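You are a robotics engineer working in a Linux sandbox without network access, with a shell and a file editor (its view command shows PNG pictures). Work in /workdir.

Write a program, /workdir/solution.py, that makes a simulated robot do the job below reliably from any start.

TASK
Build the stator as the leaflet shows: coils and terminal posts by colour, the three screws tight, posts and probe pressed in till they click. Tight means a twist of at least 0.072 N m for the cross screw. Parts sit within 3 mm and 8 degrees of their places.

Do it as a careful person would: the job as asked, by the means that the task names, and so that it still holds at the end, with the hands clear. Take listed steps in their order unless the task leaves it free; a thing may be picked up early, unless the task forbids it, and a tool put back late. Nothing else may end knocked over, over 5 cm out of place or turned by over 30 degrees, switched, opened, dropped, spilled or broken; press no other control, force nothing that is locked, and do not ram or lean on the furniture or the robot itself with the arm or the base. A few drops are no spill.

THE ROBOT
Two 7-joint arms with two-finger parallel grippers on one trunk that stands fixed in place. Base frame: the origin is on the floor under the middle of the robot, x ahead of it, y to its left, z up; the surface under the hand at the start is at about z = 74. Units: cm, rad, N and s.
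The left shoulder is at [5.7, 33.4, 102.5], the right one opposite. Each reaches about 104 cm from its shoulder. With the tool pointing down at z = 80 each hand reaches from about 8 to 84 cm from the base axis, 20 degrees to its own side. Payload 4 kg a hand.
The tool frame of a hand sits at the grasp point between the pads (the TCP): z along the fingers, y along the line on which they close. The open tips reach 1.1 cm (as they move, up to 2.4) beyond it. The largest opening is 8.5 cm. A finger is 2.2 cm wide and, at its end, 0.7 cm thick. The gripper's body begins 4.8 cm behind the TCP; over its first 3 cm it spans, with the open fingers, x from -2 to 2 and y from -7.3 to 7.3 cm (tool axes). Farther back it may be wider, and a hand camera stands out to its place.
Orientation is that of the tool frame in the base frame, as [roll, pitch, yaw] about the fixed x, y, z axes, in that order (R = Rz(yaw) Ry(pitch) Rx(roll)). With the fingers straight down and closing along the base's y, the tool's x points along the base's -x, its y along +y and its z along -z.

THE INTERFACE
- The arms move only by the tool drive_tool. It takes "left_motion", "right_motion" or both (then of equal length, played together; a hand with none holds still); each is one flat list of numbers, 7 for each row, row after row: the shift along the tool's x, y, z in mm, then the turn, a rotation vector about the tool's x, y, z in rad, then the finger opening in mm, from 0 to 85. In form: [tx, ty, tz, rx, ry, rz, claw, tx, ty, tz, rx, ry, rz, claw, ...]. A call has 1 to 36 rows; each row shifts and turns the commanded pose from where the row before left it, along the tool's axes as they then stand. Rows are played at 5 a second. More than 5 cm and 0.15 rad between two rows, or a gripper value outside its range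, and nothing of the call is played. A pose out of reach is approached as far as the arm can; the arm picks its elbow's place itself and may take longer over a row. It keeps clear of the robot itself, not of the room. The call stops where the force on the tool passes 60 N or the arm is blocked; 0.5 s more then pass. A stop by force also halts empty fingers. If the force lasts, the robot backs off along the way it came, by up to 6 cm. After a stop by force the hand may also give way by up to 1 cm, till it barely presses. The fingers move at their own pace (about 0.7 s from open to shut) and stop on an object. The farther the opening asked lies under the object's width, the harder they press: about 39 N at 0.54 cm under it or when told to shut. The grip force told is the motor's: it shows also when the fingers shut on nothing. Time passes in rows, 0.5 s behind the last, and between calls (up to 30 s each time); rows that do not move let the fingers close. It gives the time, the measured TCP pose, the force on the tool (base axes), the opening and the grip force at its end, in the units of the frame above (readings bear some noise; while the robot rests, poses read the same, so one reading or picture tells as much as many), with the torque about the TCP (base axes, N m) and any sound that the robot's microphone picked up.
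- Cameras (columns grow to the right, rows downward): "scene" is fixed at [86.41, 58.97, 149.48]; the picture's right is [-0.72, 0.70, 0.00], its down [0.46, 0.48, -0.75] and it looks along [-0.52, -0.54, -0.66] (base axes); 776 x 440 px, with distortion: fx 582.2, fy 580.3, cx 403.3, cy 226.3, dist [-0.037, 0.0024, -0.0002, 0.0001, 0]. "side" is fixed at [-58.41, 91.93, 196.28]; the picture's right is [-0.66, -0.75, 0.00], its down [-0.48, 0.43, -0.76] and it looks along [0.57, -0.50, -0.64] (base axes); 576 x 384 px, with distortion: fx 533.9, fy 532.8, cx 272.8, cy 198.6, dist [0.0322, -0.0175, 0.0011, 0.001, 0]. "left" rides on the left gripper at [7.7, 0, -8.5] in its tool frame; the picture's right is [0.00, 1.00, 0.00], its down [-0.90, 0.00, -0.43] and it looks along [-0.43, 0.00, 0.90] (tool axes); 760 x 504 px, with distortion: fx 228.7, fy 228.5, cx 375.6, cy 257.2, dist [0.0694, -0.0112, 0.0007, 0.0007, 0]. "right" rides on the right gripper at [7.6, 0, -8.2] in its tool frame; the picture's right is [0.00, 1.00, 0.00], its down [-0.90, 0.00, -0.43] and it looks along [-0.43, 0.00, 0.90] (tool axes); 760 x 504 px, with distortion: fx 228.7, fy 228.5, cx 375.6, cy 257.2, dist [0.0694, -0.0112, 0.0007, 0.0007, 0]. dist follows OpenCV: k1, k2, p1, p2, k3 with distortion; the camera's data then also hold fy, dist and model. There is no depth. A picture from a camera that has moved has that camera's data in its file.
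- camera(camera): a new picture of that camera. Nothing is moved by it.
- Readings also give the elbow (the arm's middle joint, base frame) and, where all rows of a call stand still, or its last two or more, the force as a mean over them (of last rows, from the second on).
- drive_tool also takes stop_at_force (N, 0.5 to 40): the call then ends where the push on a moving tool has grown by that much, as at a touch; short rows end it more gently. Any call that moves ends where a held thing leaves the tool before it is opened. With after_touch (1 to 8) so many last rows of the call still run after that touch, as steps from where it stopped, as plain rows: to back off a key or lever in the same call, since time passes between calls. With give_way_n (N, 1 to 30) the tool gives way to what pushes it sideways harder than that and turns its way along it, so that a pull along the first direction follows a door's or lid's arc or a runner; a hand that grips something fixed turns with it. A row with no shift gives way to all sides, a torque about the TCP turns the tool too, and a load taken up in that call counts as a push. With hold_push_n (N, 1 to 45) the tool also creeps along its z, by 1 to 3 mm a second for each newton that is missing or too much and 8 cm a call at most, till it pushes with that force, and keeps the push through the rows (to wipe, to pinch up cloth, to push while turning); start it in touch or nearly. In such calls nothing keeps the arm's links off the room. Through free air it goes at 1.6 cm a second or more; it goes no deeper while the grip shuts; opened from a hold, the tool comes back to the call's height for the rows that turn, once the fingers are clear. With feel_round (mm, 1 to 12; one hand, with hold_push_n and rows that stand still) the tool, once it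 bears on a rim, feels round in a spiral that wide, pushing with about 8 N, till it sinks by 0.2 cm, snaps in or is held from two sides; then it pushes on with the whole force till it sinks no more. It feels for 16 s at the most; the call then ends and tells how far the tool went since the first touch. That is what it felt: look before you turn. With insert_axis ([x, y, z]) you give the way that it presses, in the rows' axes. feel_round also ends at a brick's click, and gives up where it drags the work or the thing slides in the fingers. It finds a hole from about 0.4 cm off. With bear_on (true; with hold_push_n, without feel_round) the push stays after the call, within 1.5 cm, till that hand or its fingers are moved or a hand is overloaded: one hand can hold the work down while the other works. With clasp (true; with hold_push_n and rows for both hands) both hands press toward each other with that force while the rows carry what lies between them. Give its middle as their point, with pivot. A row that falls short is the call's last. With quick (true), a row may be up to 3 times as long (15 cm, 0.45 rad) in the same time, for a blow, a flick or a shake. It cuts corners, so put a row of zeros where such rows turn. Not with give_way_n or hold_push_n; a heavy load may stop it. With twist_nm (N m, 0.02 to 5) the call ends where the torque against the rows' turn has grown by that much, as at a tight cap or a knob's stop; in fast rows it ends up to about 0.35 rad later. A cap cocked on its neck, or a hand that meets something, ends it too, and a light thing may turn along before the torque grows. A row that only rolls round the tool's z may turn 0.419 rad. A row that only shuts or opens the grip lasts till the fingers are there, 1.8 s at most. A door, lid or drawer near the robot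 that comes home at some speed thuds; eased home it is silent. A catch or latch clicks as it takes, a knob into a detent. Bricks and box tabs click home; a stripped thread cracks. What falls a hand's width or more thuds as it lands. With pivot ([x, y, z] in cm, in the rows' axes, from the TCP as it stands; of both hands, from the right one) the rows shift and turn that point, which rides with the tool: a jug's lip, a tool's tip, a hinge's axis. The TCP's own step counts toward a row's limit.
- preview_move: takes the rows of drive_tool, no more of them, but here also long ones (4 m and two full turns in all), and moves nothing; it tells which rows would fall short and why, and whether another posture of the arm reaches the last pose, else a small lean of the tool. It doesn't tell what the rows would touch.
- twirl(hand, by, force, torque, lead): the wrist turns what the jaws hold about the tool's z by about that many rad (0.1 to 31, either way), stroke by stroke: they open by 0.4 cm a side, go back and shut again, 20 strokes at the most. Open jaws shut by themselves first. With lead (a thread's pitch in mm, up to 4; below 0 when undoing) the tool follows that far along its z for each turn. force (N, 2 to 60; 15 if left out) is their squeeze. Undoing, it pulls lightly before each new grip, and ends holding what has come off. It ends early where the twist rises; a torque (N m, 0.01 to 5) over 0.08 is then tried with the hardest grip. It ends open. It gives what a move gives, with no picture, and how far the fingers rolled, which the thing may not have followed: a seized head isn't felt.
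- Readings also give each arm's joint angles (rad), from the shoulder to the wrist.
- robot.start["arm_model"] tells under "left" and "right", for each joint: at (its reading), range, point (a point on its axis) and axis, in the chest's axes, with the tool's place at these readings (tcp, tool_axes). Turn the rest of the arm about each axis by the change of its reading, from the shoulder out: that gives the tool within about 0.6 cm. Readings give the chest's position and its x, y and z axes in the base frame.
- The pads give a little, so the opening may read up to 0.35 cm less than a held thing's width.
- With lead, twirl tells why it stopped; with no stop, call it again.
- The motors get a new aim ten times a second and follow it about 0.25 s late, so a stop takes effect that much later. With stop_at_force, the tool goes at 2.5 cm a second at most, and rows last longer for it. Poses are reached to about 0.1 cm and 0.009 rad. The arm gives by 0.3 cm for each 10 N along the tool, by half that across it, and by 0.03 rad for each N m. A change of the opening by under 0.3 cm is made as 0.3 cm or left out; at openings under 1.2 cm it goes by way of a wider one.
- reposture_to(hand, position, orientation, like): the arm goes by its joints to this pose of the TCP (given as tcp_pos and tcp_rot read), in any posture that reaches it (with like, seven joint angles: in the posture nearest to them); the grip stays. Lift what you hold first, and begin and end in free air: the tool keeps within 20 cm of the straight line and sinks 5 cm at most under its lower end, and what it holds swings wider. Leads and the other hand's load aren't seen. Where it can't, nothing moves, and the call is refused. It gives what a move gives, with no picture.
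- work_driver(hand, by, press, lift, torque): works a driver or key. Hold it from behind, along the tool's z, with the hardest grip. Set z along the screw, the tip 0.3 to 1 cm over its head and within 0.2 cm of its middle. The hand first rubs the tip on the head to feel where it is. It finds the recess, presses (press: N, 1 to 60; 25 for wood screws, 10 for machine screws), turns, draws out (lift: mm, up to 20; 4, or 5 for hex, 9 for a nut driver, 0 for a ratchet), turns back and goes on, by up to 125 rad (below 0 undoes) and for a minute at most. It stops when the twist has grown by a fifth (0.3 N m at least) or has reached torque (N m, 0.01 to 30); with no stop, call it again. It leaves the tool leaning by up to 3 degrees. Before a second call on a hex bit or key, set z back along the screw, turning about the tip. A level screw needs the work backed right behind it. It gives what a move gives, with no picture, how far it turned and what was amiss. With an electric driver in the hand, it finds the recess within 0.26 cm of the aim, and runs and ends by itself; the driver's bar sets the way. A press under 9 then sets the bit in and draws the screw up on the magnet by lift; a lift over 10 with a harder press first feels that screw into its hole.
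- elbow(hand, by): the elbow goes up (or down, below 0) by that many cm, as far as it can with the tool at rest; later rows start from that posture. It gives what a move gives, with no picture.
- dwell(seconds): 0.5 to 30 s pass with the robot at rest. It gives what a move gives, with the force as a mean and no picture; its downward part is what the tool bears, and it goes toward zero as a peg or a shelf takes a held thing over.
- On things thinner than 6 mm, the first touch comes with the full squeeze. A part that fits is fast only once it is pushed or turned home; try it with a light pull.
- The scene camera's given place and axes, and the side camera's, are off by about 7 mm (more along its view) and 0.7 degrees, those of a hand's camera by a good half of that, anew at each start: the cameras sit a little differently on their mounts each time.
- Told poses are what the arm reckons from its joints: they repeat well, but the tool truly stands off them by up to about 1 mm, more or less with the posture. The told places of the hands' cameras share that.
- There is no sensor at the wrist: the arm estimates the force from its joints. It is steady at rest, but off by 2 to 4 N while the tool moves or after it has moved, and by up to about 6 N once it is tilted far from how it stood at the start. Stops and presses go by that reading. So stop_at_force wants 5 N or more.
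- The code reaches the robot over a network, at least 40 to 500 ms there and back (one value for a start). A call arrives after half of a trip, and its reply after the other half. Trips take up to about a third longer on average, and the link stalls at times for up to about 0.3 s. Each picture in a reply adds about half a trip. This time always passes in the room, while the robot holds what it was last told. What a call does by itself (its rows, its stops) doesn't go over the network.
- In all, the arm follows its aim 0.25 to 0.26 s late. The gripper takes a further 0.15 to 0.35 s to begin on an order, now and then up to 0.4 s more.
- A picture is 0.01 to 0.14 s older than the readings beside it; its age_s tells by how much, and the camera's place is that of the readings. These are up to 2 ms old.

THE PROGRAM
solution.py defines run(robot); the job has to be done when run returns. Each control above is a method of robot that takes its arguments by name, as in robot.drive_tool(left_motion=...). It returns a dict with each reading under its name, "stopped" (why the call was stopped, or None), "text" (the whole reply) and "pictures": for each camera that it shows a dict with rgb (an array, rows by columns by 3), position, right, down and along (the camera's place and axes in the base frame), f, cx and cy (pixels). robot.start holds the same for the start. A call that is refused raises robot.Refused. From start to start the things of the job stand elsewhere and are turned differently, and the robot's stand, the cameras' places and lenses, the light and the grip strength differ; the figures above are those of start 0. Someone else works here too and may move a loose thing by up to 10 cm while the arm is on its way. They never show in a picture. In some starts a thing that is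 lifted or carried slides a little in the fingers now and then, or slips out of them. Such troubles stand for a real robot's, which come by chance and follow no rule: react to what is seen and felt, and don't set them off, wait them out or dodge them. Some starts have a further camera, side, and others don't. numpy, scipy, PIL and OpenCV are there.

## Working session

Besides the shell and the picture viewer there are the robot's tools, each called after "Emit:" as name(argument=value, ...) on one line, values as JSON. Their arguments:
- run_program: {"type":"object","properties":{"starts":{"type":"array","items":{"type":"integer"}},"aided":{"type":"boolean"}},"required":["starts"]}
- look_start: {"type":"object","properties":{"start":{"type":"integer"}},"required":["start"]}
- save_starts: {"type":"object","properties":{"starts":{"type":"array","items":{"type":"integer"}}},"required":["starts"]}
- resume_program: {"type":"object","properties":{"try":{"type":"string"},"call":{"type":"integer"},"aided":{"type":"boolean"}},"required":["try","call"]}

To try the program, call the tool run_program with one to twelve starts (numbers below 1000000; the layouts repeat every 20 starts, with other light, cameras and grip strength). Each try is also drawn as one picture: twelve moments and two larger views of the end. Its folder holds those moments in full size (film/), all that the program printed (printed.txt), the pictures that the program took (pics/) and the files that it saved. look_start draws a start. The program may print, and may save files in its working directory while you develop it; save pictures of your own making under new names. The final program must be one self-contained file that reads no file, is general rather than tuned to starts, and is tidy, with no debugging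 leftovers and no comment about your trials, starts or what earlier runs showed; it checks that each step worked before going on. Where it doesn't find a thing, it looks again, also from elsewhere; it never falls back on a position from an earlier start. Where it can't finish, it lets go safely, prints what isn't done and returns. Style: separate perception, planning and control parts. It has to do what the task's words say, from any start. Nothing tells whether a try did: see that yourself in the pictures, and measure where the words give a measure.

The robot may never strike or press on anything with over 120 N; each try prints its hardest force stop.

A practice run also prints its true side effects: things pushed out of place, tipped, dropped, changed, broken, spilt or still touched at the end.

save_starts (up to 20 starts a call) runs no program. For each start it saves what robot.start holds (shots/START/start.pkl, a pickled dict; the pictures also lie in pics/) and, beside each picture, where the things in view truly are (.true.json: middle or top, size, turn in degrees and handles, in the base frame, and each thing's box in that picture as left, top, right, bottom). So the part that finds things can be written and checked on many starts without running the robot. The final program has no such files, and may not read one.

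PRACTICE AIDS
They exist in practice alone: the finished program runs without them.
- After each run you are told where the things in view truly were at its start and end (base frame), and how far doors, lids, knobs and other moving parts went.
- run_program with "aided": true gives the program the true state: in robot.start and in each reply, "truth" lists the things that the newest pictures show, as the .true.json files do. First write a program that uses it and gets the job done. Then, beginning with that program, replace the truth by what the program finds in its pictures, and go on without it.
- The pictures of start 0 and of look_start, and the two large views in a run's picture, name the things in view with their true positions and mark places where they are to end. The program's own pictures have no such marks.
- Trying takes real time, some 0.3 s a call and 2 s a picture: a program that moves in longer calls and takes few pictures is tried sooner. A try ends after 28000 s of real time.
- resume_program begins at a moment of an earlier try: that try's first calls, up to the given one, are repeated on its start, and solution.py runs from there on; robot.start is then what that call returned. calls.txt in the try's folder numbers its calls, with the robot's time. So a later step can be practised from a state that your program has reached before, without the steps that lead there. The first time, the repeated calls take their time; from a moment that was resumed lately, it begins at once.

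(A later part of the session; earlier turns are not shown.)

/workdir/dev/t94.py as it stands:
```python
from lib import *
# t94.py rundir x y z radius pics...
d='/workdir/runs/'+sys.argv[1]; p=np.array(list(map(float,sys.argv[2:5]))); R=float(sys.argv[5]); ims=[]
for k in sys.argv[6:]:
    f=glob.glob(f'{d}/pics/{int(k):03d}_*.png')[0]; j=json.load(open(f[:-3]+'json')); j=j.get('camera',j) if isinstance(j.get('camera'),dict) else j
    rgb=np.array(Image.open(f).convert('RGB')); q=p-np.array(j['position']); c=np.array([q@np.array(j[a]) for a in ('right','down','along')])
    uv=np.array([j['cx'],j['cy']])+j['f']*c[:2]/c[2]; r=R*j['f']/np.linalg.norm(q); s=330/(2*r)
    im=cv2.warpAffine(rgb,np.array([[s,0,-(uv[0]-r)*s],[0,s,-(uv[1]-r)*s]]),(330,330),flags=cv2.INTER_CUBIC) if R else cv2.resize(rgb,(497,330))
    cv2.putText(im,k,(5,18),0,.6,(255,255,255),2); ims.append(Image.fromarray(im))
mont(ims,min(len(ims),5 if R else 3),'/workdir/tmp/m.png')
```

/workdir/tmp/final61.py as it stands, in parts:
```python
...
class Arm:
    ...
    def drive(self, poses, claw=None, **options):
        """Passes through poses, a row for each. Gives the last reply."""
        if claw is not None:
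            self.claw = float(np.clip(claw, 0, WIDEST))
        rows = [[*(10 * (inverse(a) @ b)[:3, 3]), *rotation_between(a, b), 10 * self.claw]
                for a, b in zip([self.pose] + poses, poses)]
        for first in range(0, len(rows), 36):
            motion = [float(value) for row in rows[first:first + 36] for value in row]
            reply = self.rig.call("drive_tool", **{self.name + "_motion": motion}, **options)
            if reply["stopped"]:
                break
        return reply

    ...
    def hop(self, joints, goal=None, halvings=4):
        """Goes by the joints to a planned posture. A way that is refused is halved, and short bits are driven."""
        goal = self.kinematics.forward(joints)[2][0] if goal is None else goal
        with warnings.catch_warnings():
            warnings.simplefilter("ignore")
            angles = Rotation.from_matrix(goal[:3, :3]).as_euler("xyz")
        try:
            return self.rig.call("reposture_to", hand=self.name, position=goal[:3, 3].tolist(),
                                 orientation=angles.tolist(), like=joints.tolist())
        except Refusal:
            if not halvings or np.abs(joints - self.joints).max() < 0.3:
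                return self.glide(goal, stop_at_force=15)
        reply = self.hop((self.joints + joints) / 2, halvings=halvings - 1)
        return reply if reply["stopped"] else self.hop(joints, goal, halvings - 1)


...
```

Emit:
run_program(starts=[102,103,104,105,106,107,108,109,110,111,112,113])

```text
start 102: the program ran to its end; ended at 826 s after 299 calls; force stops 0; side effects: none; picture: runs/061_start102/film.png
truly, at the start (base frame, cm): stator housing middle [58.1, 13.2, 77.3], turned 52.0 degrees; red stator coil middle [34.9, 8.4, 77.1], turned 18.0 degrees; yellow stator coil middle [55.1, 31.2, 77.1], turned 124.0 degrees; blue stator coil middle [33.1, 26.6, 77.1], turned -19.0 degrees; red stator coil middle [50.7, 39.2, 77.1], turned -38.0 degrees; yellow stator coil middle [43.4, 26.2, 77.1], turned 154.0 degrees; blue stator coil middle [32.5, 37.1, 77.1], turned -10.0 degrees; connection ring middle [43.0, -15.0, 74.9], turned 8.0 degrees; cross screw middle [63.8, 0.3, 74.3], turned 172.0 degrees; cross screw middle [52.7, -0.6, 74.3], turned 13.0 degrees; cross screw middle [67.6, -11.4, 74.3], turned 71.0 degrees; red terminal post middle [68.8, -16.9, 74.7], turned -3.0 degrees; yellow terminal post middle [52.9, -14.7, 74.7], turned 159.0 degrees; blue terminal post middle [62.9, -16.7, 74.7], turned 149.0 degrees; temperature probe middle [69.3, -27.8, 74.7], turned -88.0 degrees; cross screwdriver middle [41.0, -30.3, 75.5], turned 19.0 degrees
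truly, at the end (base frame, cm): stator housing middle [58.1, 13.2, 77.3], turned 52.0 degrees; red stator coil middle [60.1, 15.7, 78.4], turned 53.0 degrees; yellow stator coil middle [55.1, 31.2, 77.1], turned 124.0 degrees; blue stator coil middle [33.1, 26.6, 77.1], turned -19.0 degrees; red stator coil middle [44.1, 1.2, 75.4], turned -150.0 degrees; yellow stator coil middle [43.4, 26.2, 77.1], turned 154.0 degrees; blue stator coil middle [32.5, 37.1, 77.1], turned -10.0 degrees; connection ring middle [43.0, -15.0, 74.9], turned 8.0 degrees; cross screw middle [63.8, 0.3, 74.3], turned 172.0 degrees; cross screw middle [52.7, -0.6, 74.3], turned 13.0 degrees; cross screw middle [67.6, -11.4, 74.3], turned 71.0 degrees; red terminal post middle [68.8, -16.9, 74.7], turned -3.0 degrees; yellow terminal post middle [52.9, -14.7, 74.7], turned 159.0 degrees; blue terminal post middle [62.9, -16.7, 74.7], turned 149.0 degrees; temperature probe middle [69.3, -27.8, 74.7], turned -88.0 degrees; cross screwdriver middle [41.0, -30.3, 75.5], turned 19.0 degrees
red coils: the red coil has got away
red coils: the red coil couldn't be picked up
red coils: the red coil has got away
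red coils: the red coil has got away
red coils: the red coil has got away
red coils: the red coil has got away
red coils: the red coil has got away
red coils: the red coil has got away
Not done: red coils, yellow coils, blue coils, ring, screw 1, screw 2, screw 3, tightening screw 1, tightening screw 2, tightening screw 3, laying the screwdriver down, blue post, red post, yellow post, probe, putting the screwdriver back

start 103: the program ran to its end; ended at 2004 s after 684 calls; force stops 0; side effects: none; picture: runs/061_start103/film.png
truly, at the start (base frame, cm): stator housing middle [42.0, -9.0, 77.3], turned -144.0 degrees; red stator coil middle [37.7, 6.1, 77.1], turned -89.0 degrees; yellow stator coil middle [51.1, 12.2, 77.1], turned 91.0 degrees; blue stator coil middle [39.3, 29.1, 77.1], turned 16.0 degrees; red stator coil middle [53.0, 37.7, 77.1], turned -47.0 degrees; yellow stator coil middle [61.9, -0.8, 77.1], turned 97.0 degrees; blue stator coil middle [39.4, 14.3, 77.1], turned -110.0 degrees; connection ring middle [39.8, -28.0, 74.9], turned 166.0 degrees; cross screw middle [61.6, -9.0, 74.3], turned 47.0 degrees; cross screw middle [66.2, -25.1, 74.3], turned 9.0 degrees; cross screw middle [70.3, -25.1, 74.4], turned -124.0 degrees; red terminal post middle [78.3, -25.3, 74.7], turned -142.0 degrees; yellow terminal post middle [60.7, -46.0, 74.7], turned -52.0 degrees; blue terminal post middle [71.1, -19.9, 74.7], turned -54.0 degrees; temperature probe middle [52.5, -56.9, 74.7], turned -120.0 degrees; leaflet middle [77.1, 5.8, 87.3], turned -88.0 degrees
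truly, at the end (base frame, cm): stator housing middle [42.0, -9.0, 77.3], turned -144.0 degrees; red stator coil middle [39.3, -10.9, 78.4], turned -145.0 degrees; yellow stator coil middle [41.6, -5.8, 78.4], turned 98.0 degrees; blue stator coil middle [44.9, -10.3, 78.4], turned -24.0 degrees; red stator coil middle [44.6, -7.1, 78.4], turned 39.0 degrees; yellow stator coil middle [42.3, -12.2, 78.4], turned -83.0 degrees; blue stator coil middle [39.0, -7.7, 78.4], turned 157.0 degrees; connection ring middle [41.4, -8.2, 81.5], turned -144.0 degrees; cross screw middle [48.1, -8.8, 80.7], turned -168.0 degrees; cross screw middle [38.3, -4.1, 80.7], turned -159.0 degrees; cross screw middle [40.0, -14.8, 80.7], turned -137.0 degrees; red terminal post middle [43.7, -4.9, 83.2], turned -95.0 degrees; yellow terminal post middle [37.6, -9.4, 83.2], turned -117.0 degrees; blue terminal post middle [44.5, -12.5, 83.2], turned -55.0 degrees; temperature probe middle [36.9, -12.7, 79.8], turned 129.0 degrees; cross screwdriver middle [43.9, -41.9, 75.5], turned 5.0 degrees
The stator is built.

start 104: the program ran to its end; ended at 1898 s after 594 calls; force stops 0; side effects: none; picture: runs/061_start104/film.png
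truly, at the start (base frame, cm): stator housing middle [34.0, 9.3, 77.3], turned 179.0 degrees; red stator coil middle [38.5, 28.3, 77.1], turned 100.0 degrees; yellow stator coil middle [52.5, 20.2, 77.1], turned 53.0 degrees; blue stator coil middle [34.3, 35.7, 77.1], turned 140.0 degrees; red stator coil middle [49.4, 34.7, 77.1], turned -53.0 degrees; yellow stator coil middle [50.7, 12.4, 77.1], turned -73.0 degrees; blue stator coil middle [27.9, 23.2, 77.1], turned 156.0 degrees; connection ring middle [31.3, -20.8, 74.9], turned 10.0 degrees; cross screw middle [45.9, 0.4, 74.3], turned 18.0 degrees; cross screw middle [48.8, 1.4, 74.3], turned -111.0 degrees; cross screw middle [53.1, -23.3, 74.3], turned -134.0 degrees; red terminal post middle [59.8, -24.3, 74.7], turned -73.0 degrees; yellow terminal post middle [41.5, -22.1, 74.7], turned -96.0 degrees; blue terminal post middle [59.2, -19.2, 74.7], turned -87.0 degrees; temperature probe middle [61.2, -34.0, 74.7], turned -58.0 degrees; leaflet middle [72.7, 8.7, 87.3], turned -96.0 degrees
truly, at the end (base frame, cm): stator housing middle [34.0, 9.2, 77.3], turned 179.0 degrees; red stator coil middle [37.3, 9.2, 78.4], turned -1.0 degrees; yellow stator coil middle [35.7, 12.0, 78.4], turned 57.0 degrees; blue stator coil middle [32.5, 12.1, 78.4], turned 120.0 degrees; red stator coil middle [30.9, 9.3, 78.4], turned 179.0 degrees; yellow stator coil middle [32.4, 6.4, 78.4], turned -122.0 degrees; blue stator coil middle [35.6, 6.4, 78.4], turned -61.0 degrees; connection ring middle [34.1, 10.1, 81.5], turned 179.0 degrees; cross screw middle [34.2, 15.3, 80.7], turned 64.0 degrees; cross screw middle [39.0, 5.6, 80.7], turned -35.0 degrees; cross screw middle [29.0, 5.8, 80.7], turned -138.0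 degrees; red terminal post middle [37.9, 11.4, 83.2], turned -91.0 degrees; yellow terminal post middle [30.3, 11.5, 83.2], turned -93.0 degrees; blue terminal post middle [33.9, 4.8, 83.2], turned -98.0 degrees; temperature probe middle [27.7, 9.4, 79.8], turned -46.0 degrees; cross screwdriver middle [32.6, -30.8, 75.5], turned -4.0 degrees
The stator is built.

start 105: the program ran to its end; ended at 2450 s after 806 calls; force stops 0; side effects: none; picture: runs/061_start105/film.png
truly, at the start (base frame, cm): stator housing middle [56.9, 2.3, 77.3], turned 29.0 degrees; red stator coil middle [57.0, 19.0, 77.1], turned -44.0 degrees; yellow stator coil middle [49.6, 25.0, 77.1], turned -163.0 degrees; blue stator coil middle [48.7, 48.9, 77.1], turned -6.0 degrees; red stator coil middle [55.1, 31.7, 77.1], turned -13.0 degrees; yellow stator coil middle [74.1, 16.4, 77.1], turned 114.0 degrees; blue stator coil middle [51.1, 38.3, 77.1], turned 108.0 degrees; connection ring middle [52.4, -18.9, 74.9], turned 10.0 degrees; cross screw middle [70.1, 3.5, 74.3], turned -8.0 degrees; cross screw middle [70.8, -5.4, 74.3], turned 178.0 degrees; cross screw middle [81.4, -17.2, 74.4], turned 174.0 degrees; red terminal post middle [82.5, -21.9, 74.7], turned 19.0 degrees; yellow terminal post middle [74.5, -26.4, 74.7], turned 104.0 degrees; blue terminal post middle [62.5, -17.6, 74.7], turned 35.0 degrees; temperature probe middle [83.0, -32.4, 74.7], turned -19.0 degrees; cross screwdriver middle [52.2, -34.7, 75.5], turned 1.0 degrees
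truly, at the end (base frame, cm): stator housing middle [56.9, 2.3, 77.3], turned 29.0 degrees; red stator coil middle [54.0, 0.7, 78.4], turned -151.0 degrees; yellow stator coil middle [56.9, -0.9, 78.4], turned -91.0 degrees; blue stator coil middle [59.7, 0.6, 78.4], turned -30.0 degrees; red stator coil middle [59.7, 3.9, 78.4], turned 28.0 degrees; yellow stator coil middle [56.9, 5.6, 78.4], turned 88.0 degrees; blue stator coil middle [54.1, 4.0, 78.4], turned 149.0 degrees; connection ring middle [57.3, 1.5, 81.5], turned 29.0 degrees; cross screw middle [50.8, 2.9, 80.7], turned 59.0 degrees; cross screw middle [59.5, 7.8, 80.7], turned -106.0 degrees; cross screw middle [59.9, -3.0, 80.7], turned 52.0 degrees; red terminal post middle [54.6, -1.5, 83.2], turned -101.0 degrees; yellow terminal post middle [61.3, 2.2, 83.2], turned -78.0 degrees; blue terminal post middle [54.8, 6.2, 83.2], turned -78.0 degrees; temperature probe middle [62.4, 5.4, 79.8], turned -61.0 degrees; cross screwdriver middle [53.3, -34.8, 75.5], turned 0.0 degrees
tightening screw 3: the screwdriver doesn't sit straight in the hand
The stator is built.

start 106: the program ran to its end; ended at 3258 s after 1090 calls; force stops 0; side effects: none; picture: runs/061_start106/film.png
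truly, at the start (base frame, cm): stator housing middle [68.7, 7.7, 77.3], turned -114.0 degrees; red stator coil middle [45.2, 15.4, 77.1], turned -122.0 degrees; yellow stator coil middle [68.7, 31.9, 77.1], turned 3.0 degrees; blue stator coil middle [48.0, 27.1, 77.1], turned -102.0 degrees; red stator coil middle [59.5, 33.2, 77.1], turned 26.0 degrees; yellow stator coil middle [54.2, 23.7, 77.1], turned 89.0 degrees; blue stator coil middle [55.1, 17.6, 77.1], turned 171.0 degrees; connection ring middle [50.4, -12.8, 74.9], turned 39.0 degrees; cross screw middle [71.4, -6.9, 74.3], turned -52.0 degrees; cross screw middle [73.9, -10.0, 74.4], turned 29.0 degrees; cross screw middle [68.0, -19.4, 75.4], turned -90.0 degrees; red terminal post middle [76.5, -27.1, 74.7], turned -163.0 degrees; yellow terminal post middle [83.2, -35.9, 74.7], turned 13.0 degrees; blue terminal post middle [77.3, -13.9, 74.7], turned -3.0 degrees; temperature probe middle [76.9, -32.6, 74.7], turned 25.0 degrees; cross screwdriver middle [53.9, -33.2, 75.5], turned -30.0 degrees
truly, at the end (base frame, cm): stator housing middle [68.7, 7.7, 77.3], turned -114.0 degrees; red stator coil middle [67.4, 4.7, 78.4], turned -114.0 degrees; yellow stator coil middle [66.8, 10.3, 78.4], turned 127.0 degrees; blue stator coil middle [65.4, 7.3, 78.4], turned -173.0 degrees; red stator coil middle [70.0, 10.6, 78.4], turned 66.0 degrees; yellow stator coil middle [70.6, 5.0, 78.4], turned -54.0 degrees; blue stator coil middle [71.9, 8.0, 78.4], turned 6.0 degrees; connection ring middle [67.8, 8.0, 81.5], turned -114.0 degrees; cross screw middle [69.9, 1.7, 80.7], turned -158.0 degrees; cross screw middle [73.9, 10.8, 80.7], turned 39.0 degrees; cross screw middle [63.1, 10.1, 80.7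], turned 42.0 degrees; red terminal post middle [68.2, 12.0, 83.2], turned -109.0 degrees; yellow terminal post middle [65.1, 5.1, 83.2], turned -84.0 degrees; blue terminal post middle [72.7, 5.8, 83.2], turned -86.0 degrees; temperature probe middle [66.1, 1.9, 79.8], turned -142.0 degrees; cross screwdriver middle [55.1, -33.1, 75.5], turned -30.0 degrees
blue coils: the blue coil has got away
screw 2: the screw has got away
tightening screw 1: the handover failed
tightening screw 1: the screwdriver doesn't sit straight in the hand
The stator is built.

start 107: the program ran to its end; ended at 1826 s after 633 calls; force stops 0; side effects: none; picture: runs/061_start107/film.png
truly, at the start (base frame, cm): stator housing middle [52.0, 8.3, 77.3], turned -110.0 degrees; red stator coil middle [45.4, 24.1, 77.1], turned -95.0 degrees; yellow stator coil middle [54.5, 32.0, 77.1], turned -86.0 degrees; blue stator coil middle [34.2, 39.7, 77.1], turned -45.0 degrees; red stator coil middle [56.0, 38.6, 77.1], turned 12.0 degrees; yellow stator coil middle [58.2, 21.8, 77.1], turned 103.0 degrees; blue stator coil middle [38.6, 31.6, 77.1], turned 120.0 degrees; connection ring middle [42.6, -15.2, 74.9], turned 166.0 degrees; cross screw middle [60.3, -6.2, 74.3], turned -101.0 degrees; cross screw middle [53.0, -9.0, 74.3], turned 144.0 degrees; cross screw middle [61.9, -20.9, 74.3], turned 12.0 degrees; red terminal post middle [54.2, -26.3, 74.7], turned 165.0 degrees; yellow terminal post middle [73.3, -28.6, 74.7], turned -1.0 degrees; blue terminal post middle [67.6, -23.3, 74.7], turned 110.0 degrees; temperature probe middle [70.2, -34.0, 74.7], turned 89.0 degrees; leaflet middle [79.2, 12.8, 87.3], turned -105.0 degrees
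truly, at the end (base frame, cm): stator housing middle [52.0, 8.3, 77.3], turned -110.0 degrees; red stator coil middle [50.9, 5.2, 78.4], turned -112.0 degrees; yellow stator coil middle [54.1, 5.8, 78.4], turned -50.0 degrees; blue stator coil middle [55.2, 8.9, 78.4], turned 9.0 degrees; red stator coil middle [53.1, 11.3, 78.4], turned 70.0 degrees; yellow stator coil middle [49.9, 10.7, 78.4], turned 130.0 degrees; blue stator coil middle [48.9, 7.7, 78.4], turned -169.0 degrees; connection ring middle [51.2, 8.6, 81.5], turned -110.0 degrees; cross screw middle [46.3, 10.4, 80.7], turned 138.0 degrees; cross screw middle [57.0, 11.8, 80.7], turned 20.0 degrees; cross screw middle [53.6, 2.4, 80.7], turned -75.0 degrees; red terminal post middle [51.2, 12.6, 83.2], turned -65.0 degrees; yellow terminal post middle [48.6, 5.4, 83.2], turned 71.0 degrees; blue terminal post middle [56.1, 6.8, 83.2], turned -46.0 degrees; temperature probe middle [49.8, 2.4, 79.8], turned -17.0 degrees; cross screwdriver middle [47.6, -34.3, 75.5], turned -15.0 degrees
The stator is built.

start 108: the program ran to its end; ended at 2094 s after 685 calls; force stops 0; side effects: none; picture: runs/061_start108/film.png
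truly, at the start (base frame, cm): stator housing middle [42.6, 3.6, 77.3], turned 180.0 degrees; red stator coil middle [33.2, 16.4, 77.1], turned 84.0 degrees; yellow stator coil middle [41.6, 28.2, 77.1], turned 142.0 degrees; blue stator coil middle [28.3, 41.5, 77.1], turned -83.0 degrees; red stator coil middle [39.4, 35.1, 77.1], turned -66.0 degrees; yellow stator coil middle [42.0, 20.0, 77.1], turned 167.0 degrees; blue stator coil middle [32.1, 31.2, 77.1], turned 165.0 degrees; connection ring middle [35.3, -16.6, 74.9], turned 81.0 degrees; cross screw middle [60.7, -16.7, 74.3], turned -131.0 degrees; cross screw middle [53.8, -4.2, 74.3], turned -2.0 degrees; cross screw middle [44.9, -14.2, 74.3], turned -70.0 degrees; red terminal post middle [67.2, -27.5, 74.7], turned -93.0 degrees; yellow terminal post middle [48.5, -30.9, 74.7], turned -95.0 degrees; blue terminal post middle [58.9, -23.3, 74.7], turned 21.0 degrees; temperature probe middle [56.2, -44.9, 74.7], turned 16.0 degrees; leaflet middle [70.7, 11.0, 87.3], turned -101.0 degrees
truly, at the end (base frame, cm): stator housing middle [42.6, 3.6, 77.3], turned -180.0 degrees; red stator coil middle [45.8, 3.7, 78.4], turned -1.0 degrees; yellow stator coil middle [44.2, 6.5, 78.4], turned 61.0 degrees; blue stator coil middle [44.2, 0.9, 78.4], turned -59.0 degrees; red stator coil middle [39.4, 3.6, 78.4], turned -180.0 degrees; yellow stator coil middle [41.0, 0.8, 78.4], turned -120.0 degrees; blue stator coil middle [41.0, 6.5, 78.4], turned 120.0 degrees; connection ring middle [42.7, 4.5, 81.5], turned -180.0 degrees; cross screw middle [47.6, 0.1, 80.7], turned -113.0 degrees; red terminal post middle [46.5, 5.8, 83.2], turned -103.0 degrees; yellow terminal post middle [38.8, 5.8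, 83.2], turned -89.0 degrees; blue terminal post middle [42.7, -0.8, 83.2], turned -56.0 degrees; temperature probe middle [36.3, 3.6, 79.8], turned -104.0 degrees; cross screwdriver middle [35.3, -28.6, 75.5], turned 7.0 degrees
screw 1: the screw has got away
The stator is built.

start 109: the program ran to its end; ended at 2048 s after 638 calls; force stops 0; side effects: none; picture: runs/061_start109/film.png
truly, at the start (base frame, cm): stator housing middle [41.6, 5.4, 77.3], turned -152.0 degrees; red stator coil middle [28.9, 19.9, 77.1], turned -28.0 degrees; yellow stator coil middle [49.6, 26.5, 77.1], turned 104.0 degrees; blue stator coil middle [38.9, 37.9, 77.1], turned 179.0 degrees; red stator coil middle [57.4, 28.6, 77.1], turned -81.0 degrees; yellow stator coil middle [47.0, 19.3, 77.1], turned -147.0 degrees; blue stator coil middle [35.7, 31.0, 77.1], turned -33.0 degrees; connection ring middle [33.8, -13.1, 74.9], turned -83.0 degrees; cross screw middle [67.4, -10.3, 74.3], turned 26.0 degrees; cross screw middle [59.6, -6.6, 74.3], turned -75.0 degrees; cross screw middle [56.4, -18.2, 74.3], turned 37.0 degrees; red terminal post middle [66.5, -32.5, 74.7], turned 23.0 degrees; yellow terminal post middle [66.4, -14.6, 74.7], turned -123.0 degrees; blue terminal post middle [73.1, -10.7, 74.7], turned 127.0 degrees; temperature probe middle [39.8, -38.3, 74.7], turned -129.0 degrees; leaflet middle [72.4, 15.8, 87.3], turned -91.0 degrees
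truly, at the end (base frame, cm): stator housing middle [41.5, 5.4, 77.3], turned -152.0 degrees; red stator coil middle [44.4, 7.0, 78.4], turned 29.0 degrees; yellow stator coil middle [41.7, 8.7, 78.4], turned 88.0 degrees; blue stator coil middle [38.8, 7.2, 78.4], turned 148.0 degrees; red stator coil middle [38.7, 3.9, 78.4], turned -153.0 degrees; yellow stator coil middle [41.5, 2.2, 78.4], turned -93.0 degrees; blue stator coil middle [44.3, 3.8, 78.4], turned -32.0 degrees; connection ring middle [41.1, 6.3, 81.5], turned -152.0 degrees; cross screw middle [47.6, 4.7, 80.7], turned -105.0 degrees; cross screw middle [38.8, 0.0, 80.7], turned -124.0 degrees; cross screw middle [38.7, 10.8, 80.7], turned -85.0 degrees; red terminal post middle [43.9, 9.2, 83.2], turned -79.0 degrees; yellow terminal post middle [37.2, 5.7, 83.2], turned -93.0 degrees; blue terminal post middle [43.6, 1.6, 83.2], turned -87.0 degrees; temperature probe middle [36.0, 2.5, 79.8], turned -76.0 degrees; cross screwdriver middle [35.8, -27.5, 75.5], turned -20.0 degrees
The stator is built.

start 110: the program ran to its end; ended at 1966 s after 616 calls; force stops 0; side effects: none; picture: runs/061_start110/film.png
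truly, at the start (base frame, cm): stator housing middle [58.9, 3.5, 77.3], turned 177.0 degrees; red stator coil middle [40.7, 4.4, 77.1], turned -141.0 degrees; yellow stator coil middle [38.2, 13.5, 77.1], turned 158.0 degrees; blue stator coil middle [31.1, 31.4, 77.1], turned -121.0 degrees; red stator coil middle [56.2, 36.0, 77.1], turned -146.0 degrees; yellow stator coil middle [43.8, 11.8, 77.1], turned -166.0 degrees; blue stator coil middle [38.8, 23.1, 77.1], turned 133.0 degrees; connection ring middle [41.6, -8.4, 74.9], turned -102.0 degrees; cross screw middle [56.0, -9.2, 74.4], turned 133.0 degrees; cross screw middle [45.6, -18.5, 74.3], turned -129.0 degrees; cross screw middle [61.4, -10.0, 74.3], turned -46.0 degrees; red terminal post middle [68.7, -25.6, 74.7], turned -89.0 degrees; yellow terminal post middle [72.0, -31.7, 74.7], turned -145.0 degrees; blue terminal post middle [51.7, -29.9, 74.7], turned -1.0 degrees; temperature probe middle [66.9, -45.8, 74.7], turned 48.0 degrees; cross screwdriver middle [45.1, -36.8, 75.5], turned -14.0 degrees
truly, at the end (base frame, cm): stator housing middle [58.9, 3.5, 77.3], turned 177.0 degrees; red stator coil middle [62.1, 3.3, 78.4], turned 0.0 degrees; yellow stator coil middle [57.1, 0.8, 78.4], turned -122.0 degrees; blue stator coil middle [60.4, 0.6, 78.4], turned -63.0 degrees; red stator coil middle [55.7, 3.6, 78.4], turned 176.0 degrees; yellow stator coil middle [60.7, 6.2, 78.4], turned 56.0 degrees; blue stator coil middle [57.5, 6.4, 78.4], turned 116.0 degrees; connection ring middle [58.9, 4.3, 81.5], turned 177.0 degrees; cross screw middle [63.7, -0.3, 80.7], turned 94.0 degrees; cross screw middle [59.2, 9.6, 80.7], turned -98.0 degrees; cross screw middle [53.7, 0.3, 80.7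], turned -159.0 degrees; red terminal post middle [62.8, 5.5, 83.2], turned -58.0 degrees; yellow terminal post middle [55.2, 5.8, 83.2], turned -113.0 degrees; blue terminal post middle [58.7, -0.9, 83.2], turned -136.0 degrees; temperature probe middle [52.6, 3.8, 79.8], turned -139.0 degrees; cross screwdriver middle [46.0, -36.6, 75.5], turned -14.0 degrees
The stator is built.

start 111: the program ran to its end; ended at 1619 s after 544 calls; force stops 0; side effects: none; picture: runs/061_start111/film.png
truly, at the start (base frame, cm): stator housing middle [37.1, -8.2, 77.3], turned 13.0 degrees; red stator coil middle [28.7, 8.0, 77.1], turned -60.0 degrees; yellow stator coil middle [47.1, 17.6, 77.1], turned -27.0 degrees; blue stator coil middle [30.9, 27.7, 77.1], turned -159.0 degrees; red stator coil middle [53.4, 24.1, 77.1], turned -99.0 degrees; yellow stator coil middle [46.4, 7.5, 77.1], turned -33.0 degrees; blue stator coil middle [39.9, 5.3, 77.1], turned 149.0 degrees; connection ring middle [36.2, -29.6, 74.9], turned 28.0 degrees; cross screw middle [58.2, -25.9, 74.3], turned -94.0 degrees; cross screw middle [53.0, -25.8, 75.4], turned -90.0 degrees; cross screw middle [47.2, -38.7, 74.3], turned 39.0 degrees; red terminal post middle [64.6, -34.0, 74.7], turned 84.0 degrees; yellow terminal post middle [59.1, -40.4, 74.7], turned 24.0 degrees; blue terminal post middle [58.7, -35.9, 74.7], turned 34.0 degrees; temperature probe middle [54.1, -51.9, 74.7], turned -98.0 degrees; cross screwdriver middle [38.8, -45.2, 75.5], turned 9.0 degrees
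truly, at the end (base frame, cm): stator housing middle [37.1, -8.2, 77.3], turned 13.0 degrees; red stator coil middle [40.3, -7.6, 78.4], turned 15.0 degrees; yellow stator coil middle [36.3, -11.4, 78.4], turned -107.0 degrees; blue stator coil middle [39.4, -10.6, 78.4], turned -47.0 degrees; red stator coil middle [34.0, -9.0, 78.4], turned -168.0 degrees; yellow stator coil middle [38.1, -5.2, 78.4], turned 73.0 degrees; blue stator coil middle [34.9, -5.8, 78.4], turned 134.0 degrees; connection ring middle [37.4, -9.1, 81.5], turned 14.0 degrees; cross screw middle [38.5, -14.2, 80.7], turned -170.0 degrees; cross screw middle [41.2, -3.7, 80.7], turned -96.0 degrees; cross screw middle [31.5, -6.0, 80.7], turned -154.0 degrees; red terminal post middle [34.0, -11.3, 83.2], turned -142.0 degrees; yellow terminal post middle [41.4, -9.5, 83.2], turned -116.0 degrees; blue terminal post middle [36.1, -4.0, 83.2], turned -110.0 degrees; temperature probe middle [43.3, -6.8, 79.8], turned -121.0 degrees; cross screwdriver middle [39.7, -45.2, 75.5], turned 7.0 degrees
The stator is built.

start 112: the program ran to its end; ended at 2069 s after 644 calls; force stops 0; side effects: none; picture: runs/061_start112/film.png
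truly, at the start (base frame, cm): stator housing middle [50.3, 2.5, 77.3], turned -11.0 degrees; red stator coil middle [46.3, 15.2, 77.1], turned -17.0 degrees; yellow stator coil middle [49.3, 33.0, 77.1], turned 30.0 degrees; blue stator coil middle [49.7, 22.3, 77.1], turned -177.0 degrees; red stator coil middle [68.6, 33.9, 77.1], turned 44.0 degrees; yellow stator coil middle [61.1, 22.1, 77.1], turned -142.0 degrees; blue stator coil middle [40.1, 23.3, 77.1], turned -113.0 degrees; connection ring middle [45.1, -22.1, 74.9], turned 173.0 degrees; cross screw middle [57.6, -9.2, 74.3], turned -86.0 degrees; cross screw middle [57.0, -14.5, 74.3], turned -77.0 degrees; cross screw middle [57.5, -23.4, 74.3], turned -128.0 degrees; red terminal post middle [63.0, -26.6, 76.1], turned -90.0 degrees; yellow terminal post middle [52.1, -44.4, 74.7], turned -154.0 degrees; blue terminal post middle [77.9, -25.0, 74.7], turned 25.0 degrees; temperature probe middle [69.1, -37.6, 74.7], turned 33.0 degrees; cross screwdriver middle [44.9, -35.3, 75.5], turned -4.0 degrees
truly, at the end (base frame, cm): stator housing middle [50.4, 2.5, 77.3], turned -10.0 degrees; red stator coil middle [53.5, 1.9, 78.4], turned -10.0 degrees; yellow stator coil middle [52.5, 5.0, 78.4], turned 49.0 degrees; blue stator coil middle [49.3, 5.6, 78.4], turned 109.0 degrees; red stator coil middle [47.2, 3.0, 78.4], turned 169.0 degrees; yellow stator coil middle [48.2, 0.1, 78.4], turned -131.0 degrees; blue stator coil middle [51.4, -0.5, 78.4], turned -73.0 degrees; connection ring middle [50.2, 1.6, 81.5], turned -10.0 degrees; cross screw middle [49.2, -3.5, 80.7], turned -35.0 degrees; cross screw middle [46.1, 6.9, 80.7], turned -161.0 degrees; cross screw middle [55.9, 5.1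, 80.7], turned -107.0 degrees; red terminal post middle [46.2, 1.0, 83.2], turned -54.0 degrees; yellow terminal post middle [53.7, -0.3, 83.2], turned -111.0 degrees; blue terminal post middle [51.1, 6.8, 83.2], turned -85.0 degrees; temperature probe middle [56.5, 1.4, 79.8], turned -84.0 degrees; cross screwdriver middle [45.8, -35.2, 75.5], turned -5.0 degrees
red coils: the red coil has got away
blue coils: the blue coil has got away
screw 2: the screw has got away
screw 2: the screw has got away
The stator is built.

start 113: the program ran to its end; ended at 1824 s after 635 calls; force stops 0; side effects: none; picture: runs/061_start113/film.png
truly, at the start (base frame, cm): stator housing middle [29.3, 4.2, 77.3], turned 169.0 degrees; red stator coil middle [42.0, 12.6, 77.1], turned 154.0 degrees; yellow stator coil middle [44.8, 34.7, 77.1], turned -61.0 degrees; blue stator coil middle [33.0, 47.3, 77.1], turned -59.0 degrees; red stator coil middle [45.6, 44.2, 77.1], turned -19.0 degrees; yellow stator coil middle [41.9, 28.0, 77.1], turned -162.0 degrees; blue stator coil middle [23.8, 34.1, 77.1], turned -128.0 degrees; connection ring middle [28.5, -15.8, 74.9], turned 25.0 degrees; cross screw middle [39.4, -8.3, 74.3], turned 93.0 degrees; cross screw middle [48.0, -15.8, 75.4], turned -90.0 degrees; cross screw middle [40.9, -25.9, 74.3], turned 14.0 degrees; red terminal post middle [42.0, -22.1, 74.7], turned -2.0 degrees; yellow terminal post middle [62.6, -25.3, 74.7], turned -72.0 degrees; blue terminal post middle [56.8, -20.9, 74.7], turned -48.0 degrees; temperature probe middle [45.9, -40.8, 74.7], turned 68.0 degrees; leaflet middle [63.4, 6.9, 87.3], turned -85.0 degrees
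truly, at the end (base frame, cm): stator housing middle [29.3, 4.2, 77.3], turned 169.0 degrees; red stator coil middle [26.1, 4.7, 78.4], turned 168.0 degrees; yellow stator coil middle [27.3, 1.7, 78.4], turned -130.0 degrees; blue stator coil middle [28.3, 7.2, 78.4], turned 110.0 degrees; red stator coil middle [32.5, 3.5, 78.4], turned -11.0 degrees; yellow stator coil middle [31.5, 6.6, 78.4], turned 50.0 degrees; blue stator coil middle [30.4, 1.1, 78.4], turned -70.0 degrees; connection ring middle [29.5, 5.0, 81.5], turned 169.0 degrees; cross screw middle [33.6, -0.2, 80.7], turned -176.0 degrees; cross screw middle [23.8, 1.7, 80.7], turned -156.0 degrees; cross screw middle [30.5, 10.2, 80.7], turned 4.0 degrees; red terminal post middle [33.5, 5.6, 83.2], turned -58.0 degrees; yellow terminal post middle [26.0, 7.1, 83.2], turned -43.0 degrees; blue terminal post middle [28.5, -0.1, 83.2], turned -136.0 degrees; temperature probe middle [23.2, 5.4, 79.8], turned -56.0 degrees; cross screwdriver middle [30.6, -34.2, 75.5], turned -1.0 degrees
blue coils: the blue coil has got away
The stator is built.
```

```bash
cd /workdir; ls runs/061_start102/pics | grep png | tr '\n' ' '; ls runs/061_start108/film runs/061_start102/film; awk '{print $1,$2,$4}' runs/061_start102/calls.txt | sed -n 60,299p | sed 's/drive_tool/d/;s/reposture_to/r/;s/camera/CAM/' | tr '\n' ';'
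```

```text
000_left.png 000_right.png 000_scene.png 000_side.png 009_left.png 012_left.png 016_left.png 019_left.png 023_right.png 025_right.png 029_right.png 032_right.png 044_right.png 046_right.png 049_right.png 059_left.png 061_left.png 064_left.png 067_left.png 078_left.png 086_left.png 089_left.png 099_left.png 101_left.png 107_right.png 120_right.png 134_right.png 148_right.png 153_left.png 162_left.png 167_right.png 180_right.png 184_right.png 196_right.png 199_right.png 204_left.png 213_left.png 216_left.png 221_left.png 232_left.png 234_left.png 238_left.png 247_left.png 250_left.png 253_left.png 264_left.png 266_left.png 269_left.png 274_left.png 285_left.png 287_left.png 291_left.png 303_left.png 305_left.png 309_left.png 329_left.png 337_left.png 339_left.png runs/061_start102/film:
00_0s.png
01_45s.png
02_85s.png
03_147s.png
04_190s.png
05_243s.png
06_290s.png
07_358s.png
08_447s.png
09_565s.png
10_702s.png
11_826s.png

runs/061_start108/film:
00_0s.png
01_56s.png
02_145s.png
03_209s.png
04_297s.png
05_415s.png
06_575s.png
07_805s.png
08_1307s.png
09_1565s.png
10_1827s.png
11_2094s.png
60 204.9 r;61 205.3 CAM;62 206.7 d;63 209.9 d;64 211.0 d;65 213.6 d;66 215.4 d;67 217.2 d;68 217.6 CAM;69 219.8 d;70 224.2 r;71 224.6 CAM;72 227.7 d;73 231.4 d;74 233.2 d;75 234.5 d;76 243.5 r;77 245.0 d;78 247.1 d;79 247.6 CAM;80 252.8 r;81 253.3 CAM;82 256.0 d;83 259.5 r;84 262.2 r;85 266.4 r;86 266.8 CAM;87 270.3 d;88 272.7 d;89 275.2 d;90 278.7 d;91 281.1 d;92 284.4 d;93 285.9 d;94 288.1 d;95 290.2 d;96 292.1 d;97 292.6 CAM;98 296.1 d;99 297.6 d;100 300.1 d;101 301.2 d;102 302.4 d;103 305.6 d;104 308.2 d;105 311.5 d;106 313.1 d;107 315.2 d;108 317.3 d;109 318.5 d;110 318.9 CAM;111 322.2 d;112 324.5 d;113 327.0 d;114 328.2 d;115 331.5 d;116 334.0 d;117 336.9 d;118 338.5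 d;119 339.8 d;120 341.9 d;121 343.1 d;122 343.5 CAM;123 351.8 r;124 354.9 r;125 357.8 r;126 358.3 CAM;127 363.8 d;128 365.6 d;129 367.6 d;130 371.2 d;131 372.9 d;132 374.9 d;133 379.9 r;134 380.4 CAM;135 384.6 d;136 387.6 r;137 391.0 r;138 395.3 r;139 395.7 CAM;140 399.1 d;141 400.8 d;142 403.2 d;143 404.4 d;144 407.5 d;145 409.7 d;146 412.6 d;147 414.3 d;148 415.8 d;149 417.7 d;150 419.0 d;151 419.4 CAM;152 423.8 d;153 425.2 d;154 425.6 CAM;155 429.2 d;156 430.9 d;157 433.4 d;158 436.5 d;159 439.0 d;160 442.4 d;161 444.1 d;162 445.7 d;163 447.3 d;164 452.9 r;165 453.3 CAM;166 455.6 d;167 461.1 r;168 461.5 CAM;169 468.8 r;170 472.3 r;171 478.1 r;172 478.5 CAM;173 483.7 d;174 485.0 d;175 487.0 d;176 490.7 d;177 492.5 d;178 494.5 d;179 503.1 r;180 503.6 CAM;181 509.0 d;182 517.5 r;183 517.9 CAM;184 524.5 d;185 528.9 r;186 536.4 r;187 536.7 CAM;188 540.3 d;189 541.8 d;190 544.2 d;191 545.4 d;192 546.5 d;193 549.1 d;194 551.1 d;195 552.5 d;196 554.0 d;197 557.5 r;198 557.9 CAM;199 564.3 r;200 564.8 CAM;201 569.4 d;202 572.6 r;203 573.0 CAM;204 576.8 d;205 578.4 d;206 580.9 d;207 583.6 d;208 585.3 d;209 586.6 d;210 588.1 d;211 591.4 r;212 591.8 CAM;213 597.8 r;214 598.2 CAM;215 604.1 d;216 607.2 r;217 607.7 CAM;218 611.8 d;219 614.3 d;220 616.7 d;221 618.6 d;222 621.4 d;223 623.3 d;224 624.7 d;225 626.2 d;226 629.3 r;227 629.8 CAM;228 635.7 r;229 636.1 CAM;230 639.2 d;231 647.0 r;232 647.5 CAM;233 655.0 d;234 657.9 r;235 662.5 r;236 662.9 CAM;237 666.4 d;238 667.9 d;239 670.4 d;240 671.5 d;241 672.7 d;242 675.4 d;243 677.4 d;244 678.7 d;245 680.3 d;246 683.8 r;247 684.2 CAM;248 689.9 r;249 690.3 CAM;250 693.6 d;251 702.1 r;252 702.7 CAM;253 705.1 d;254 706.4 d;255 708.8 d;256 710.0 d;257 712.6 d;258 714.8 d;259 716.1 d;260 726.9 r;261 728.4 d;262 732.4 r;263 733.0 CAM;264 738.4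 r;265 738.9 CAM;266 741.8 d;267 745.3 r;268 745.7 CAM;269 749.2 d;270 750.8 d;271 753.4 d;272 754.5 d;273 755.6 d;274 758.3 d;275 760.2 d;276 761.5 d;277 779.1 r;278 781.9 r;279 783.5 d;280 786.7 d;281 788.4 d;282 790.2 d;283 792.0 d;284 793.8 d;285 796.8 r;286 798.8 r;287 799.2 CAM;288 802.2 d;289 805.9 d;290 807.0 d;291 809.0 d;292 810.5 d;293 812.0 d;294 815.7 r;295 816.1 CAM;296 821.0 r;297 821.4 CAM;298 826.0 r;
```

View /workdir/runs/061_start102/film.png

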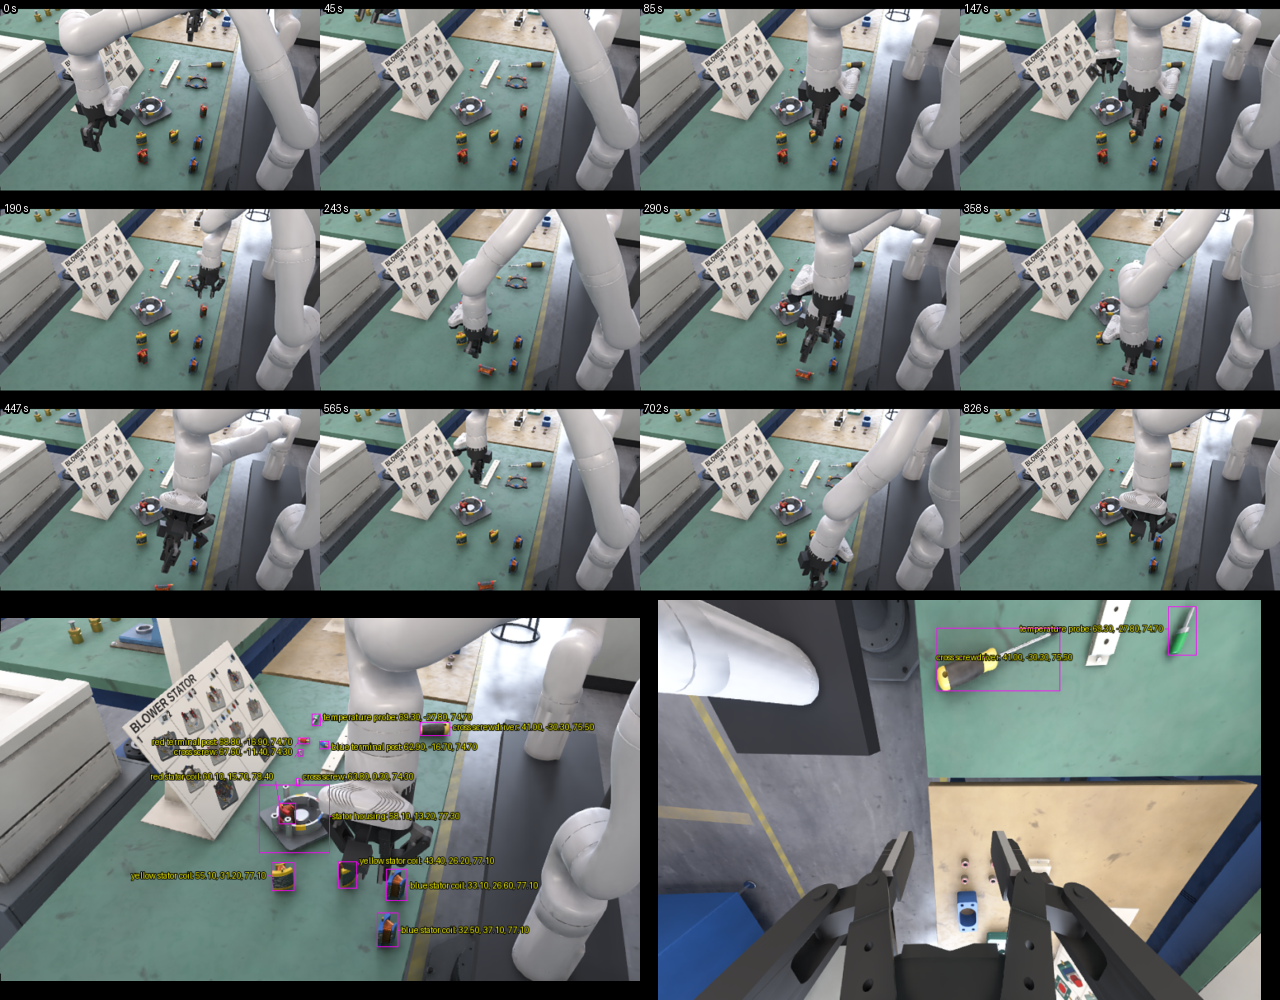

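View /workdir/runs/061_start108/film.png

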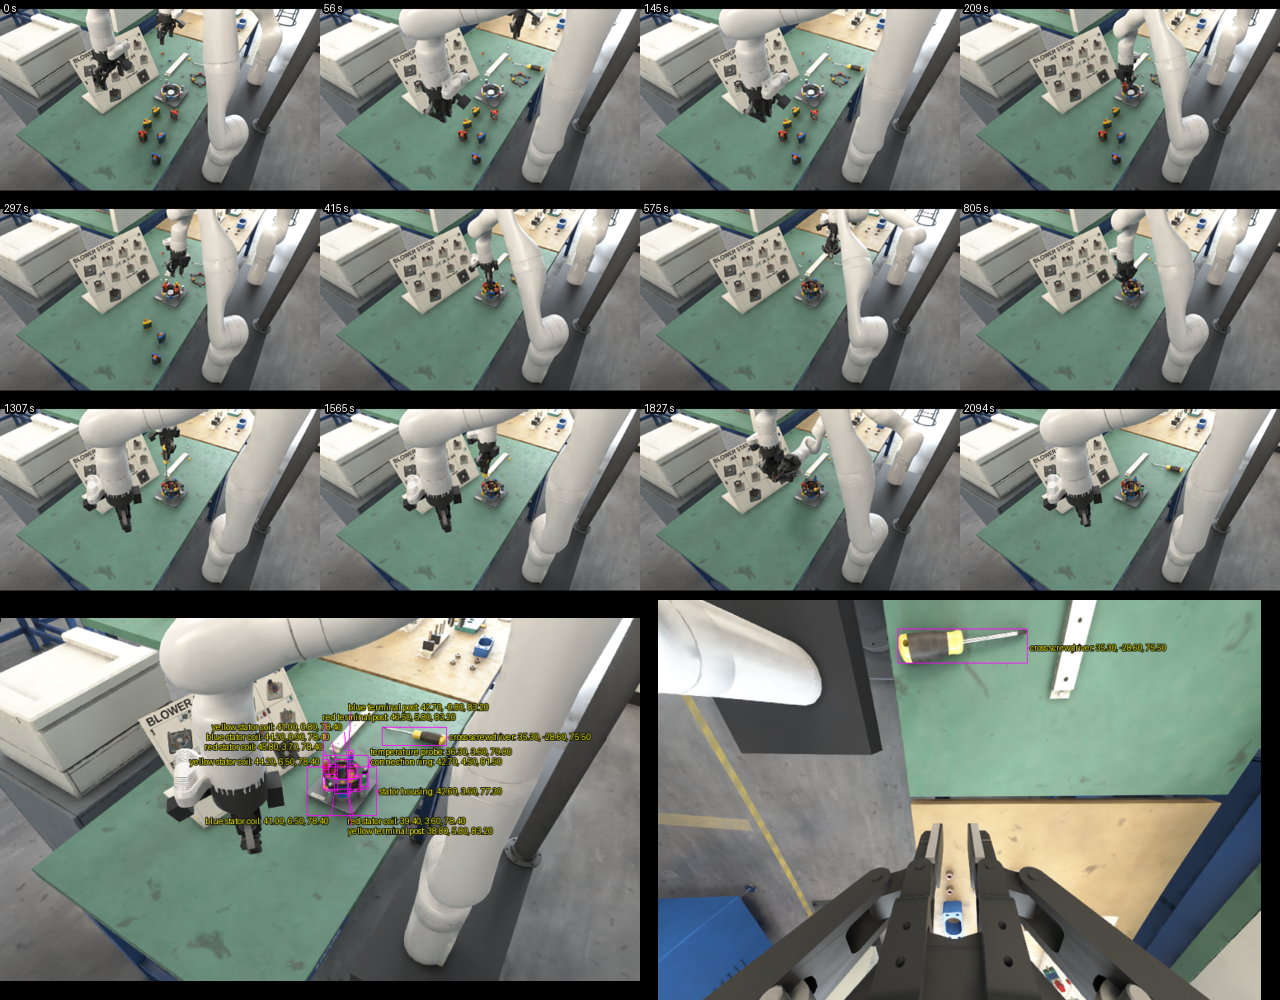

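```bash
cd /workdir/dev; ls ../runs/061_start108/pics | grep png | sort -n | tail -14 | tr '\n' ' '; python t94.py 061_start108 42.6 3.6 81 9 $(ls ../runs/061_start108/pics | grep png | sort -n | tail -10 | cut -d_ -f1); cp ../tmp/m.png ../tmp/m2.png; python t94.py 061_start102 50 45 75 0 089 099 101 107 120 134 148 153 162 167 180 184 196 199 204
```

```text
557_right.png 560_right.png 583_left.png 601_right.png 603_right.png 605_right.png 608_right.png 636_left.png 653_right.png 656_right.png 679_left.png 699_right.png 723_left.png 739_left.png /workdir/dev/t94.py:7: RuntimeWarning: divide by zero encountered in scalar divide
  uv=np.array([j['cx'],j['cy']])+j['f']*c[:2]/c[2]; r=R*j['f']/np.linalg.norm(q); s=330/(2*r)
```

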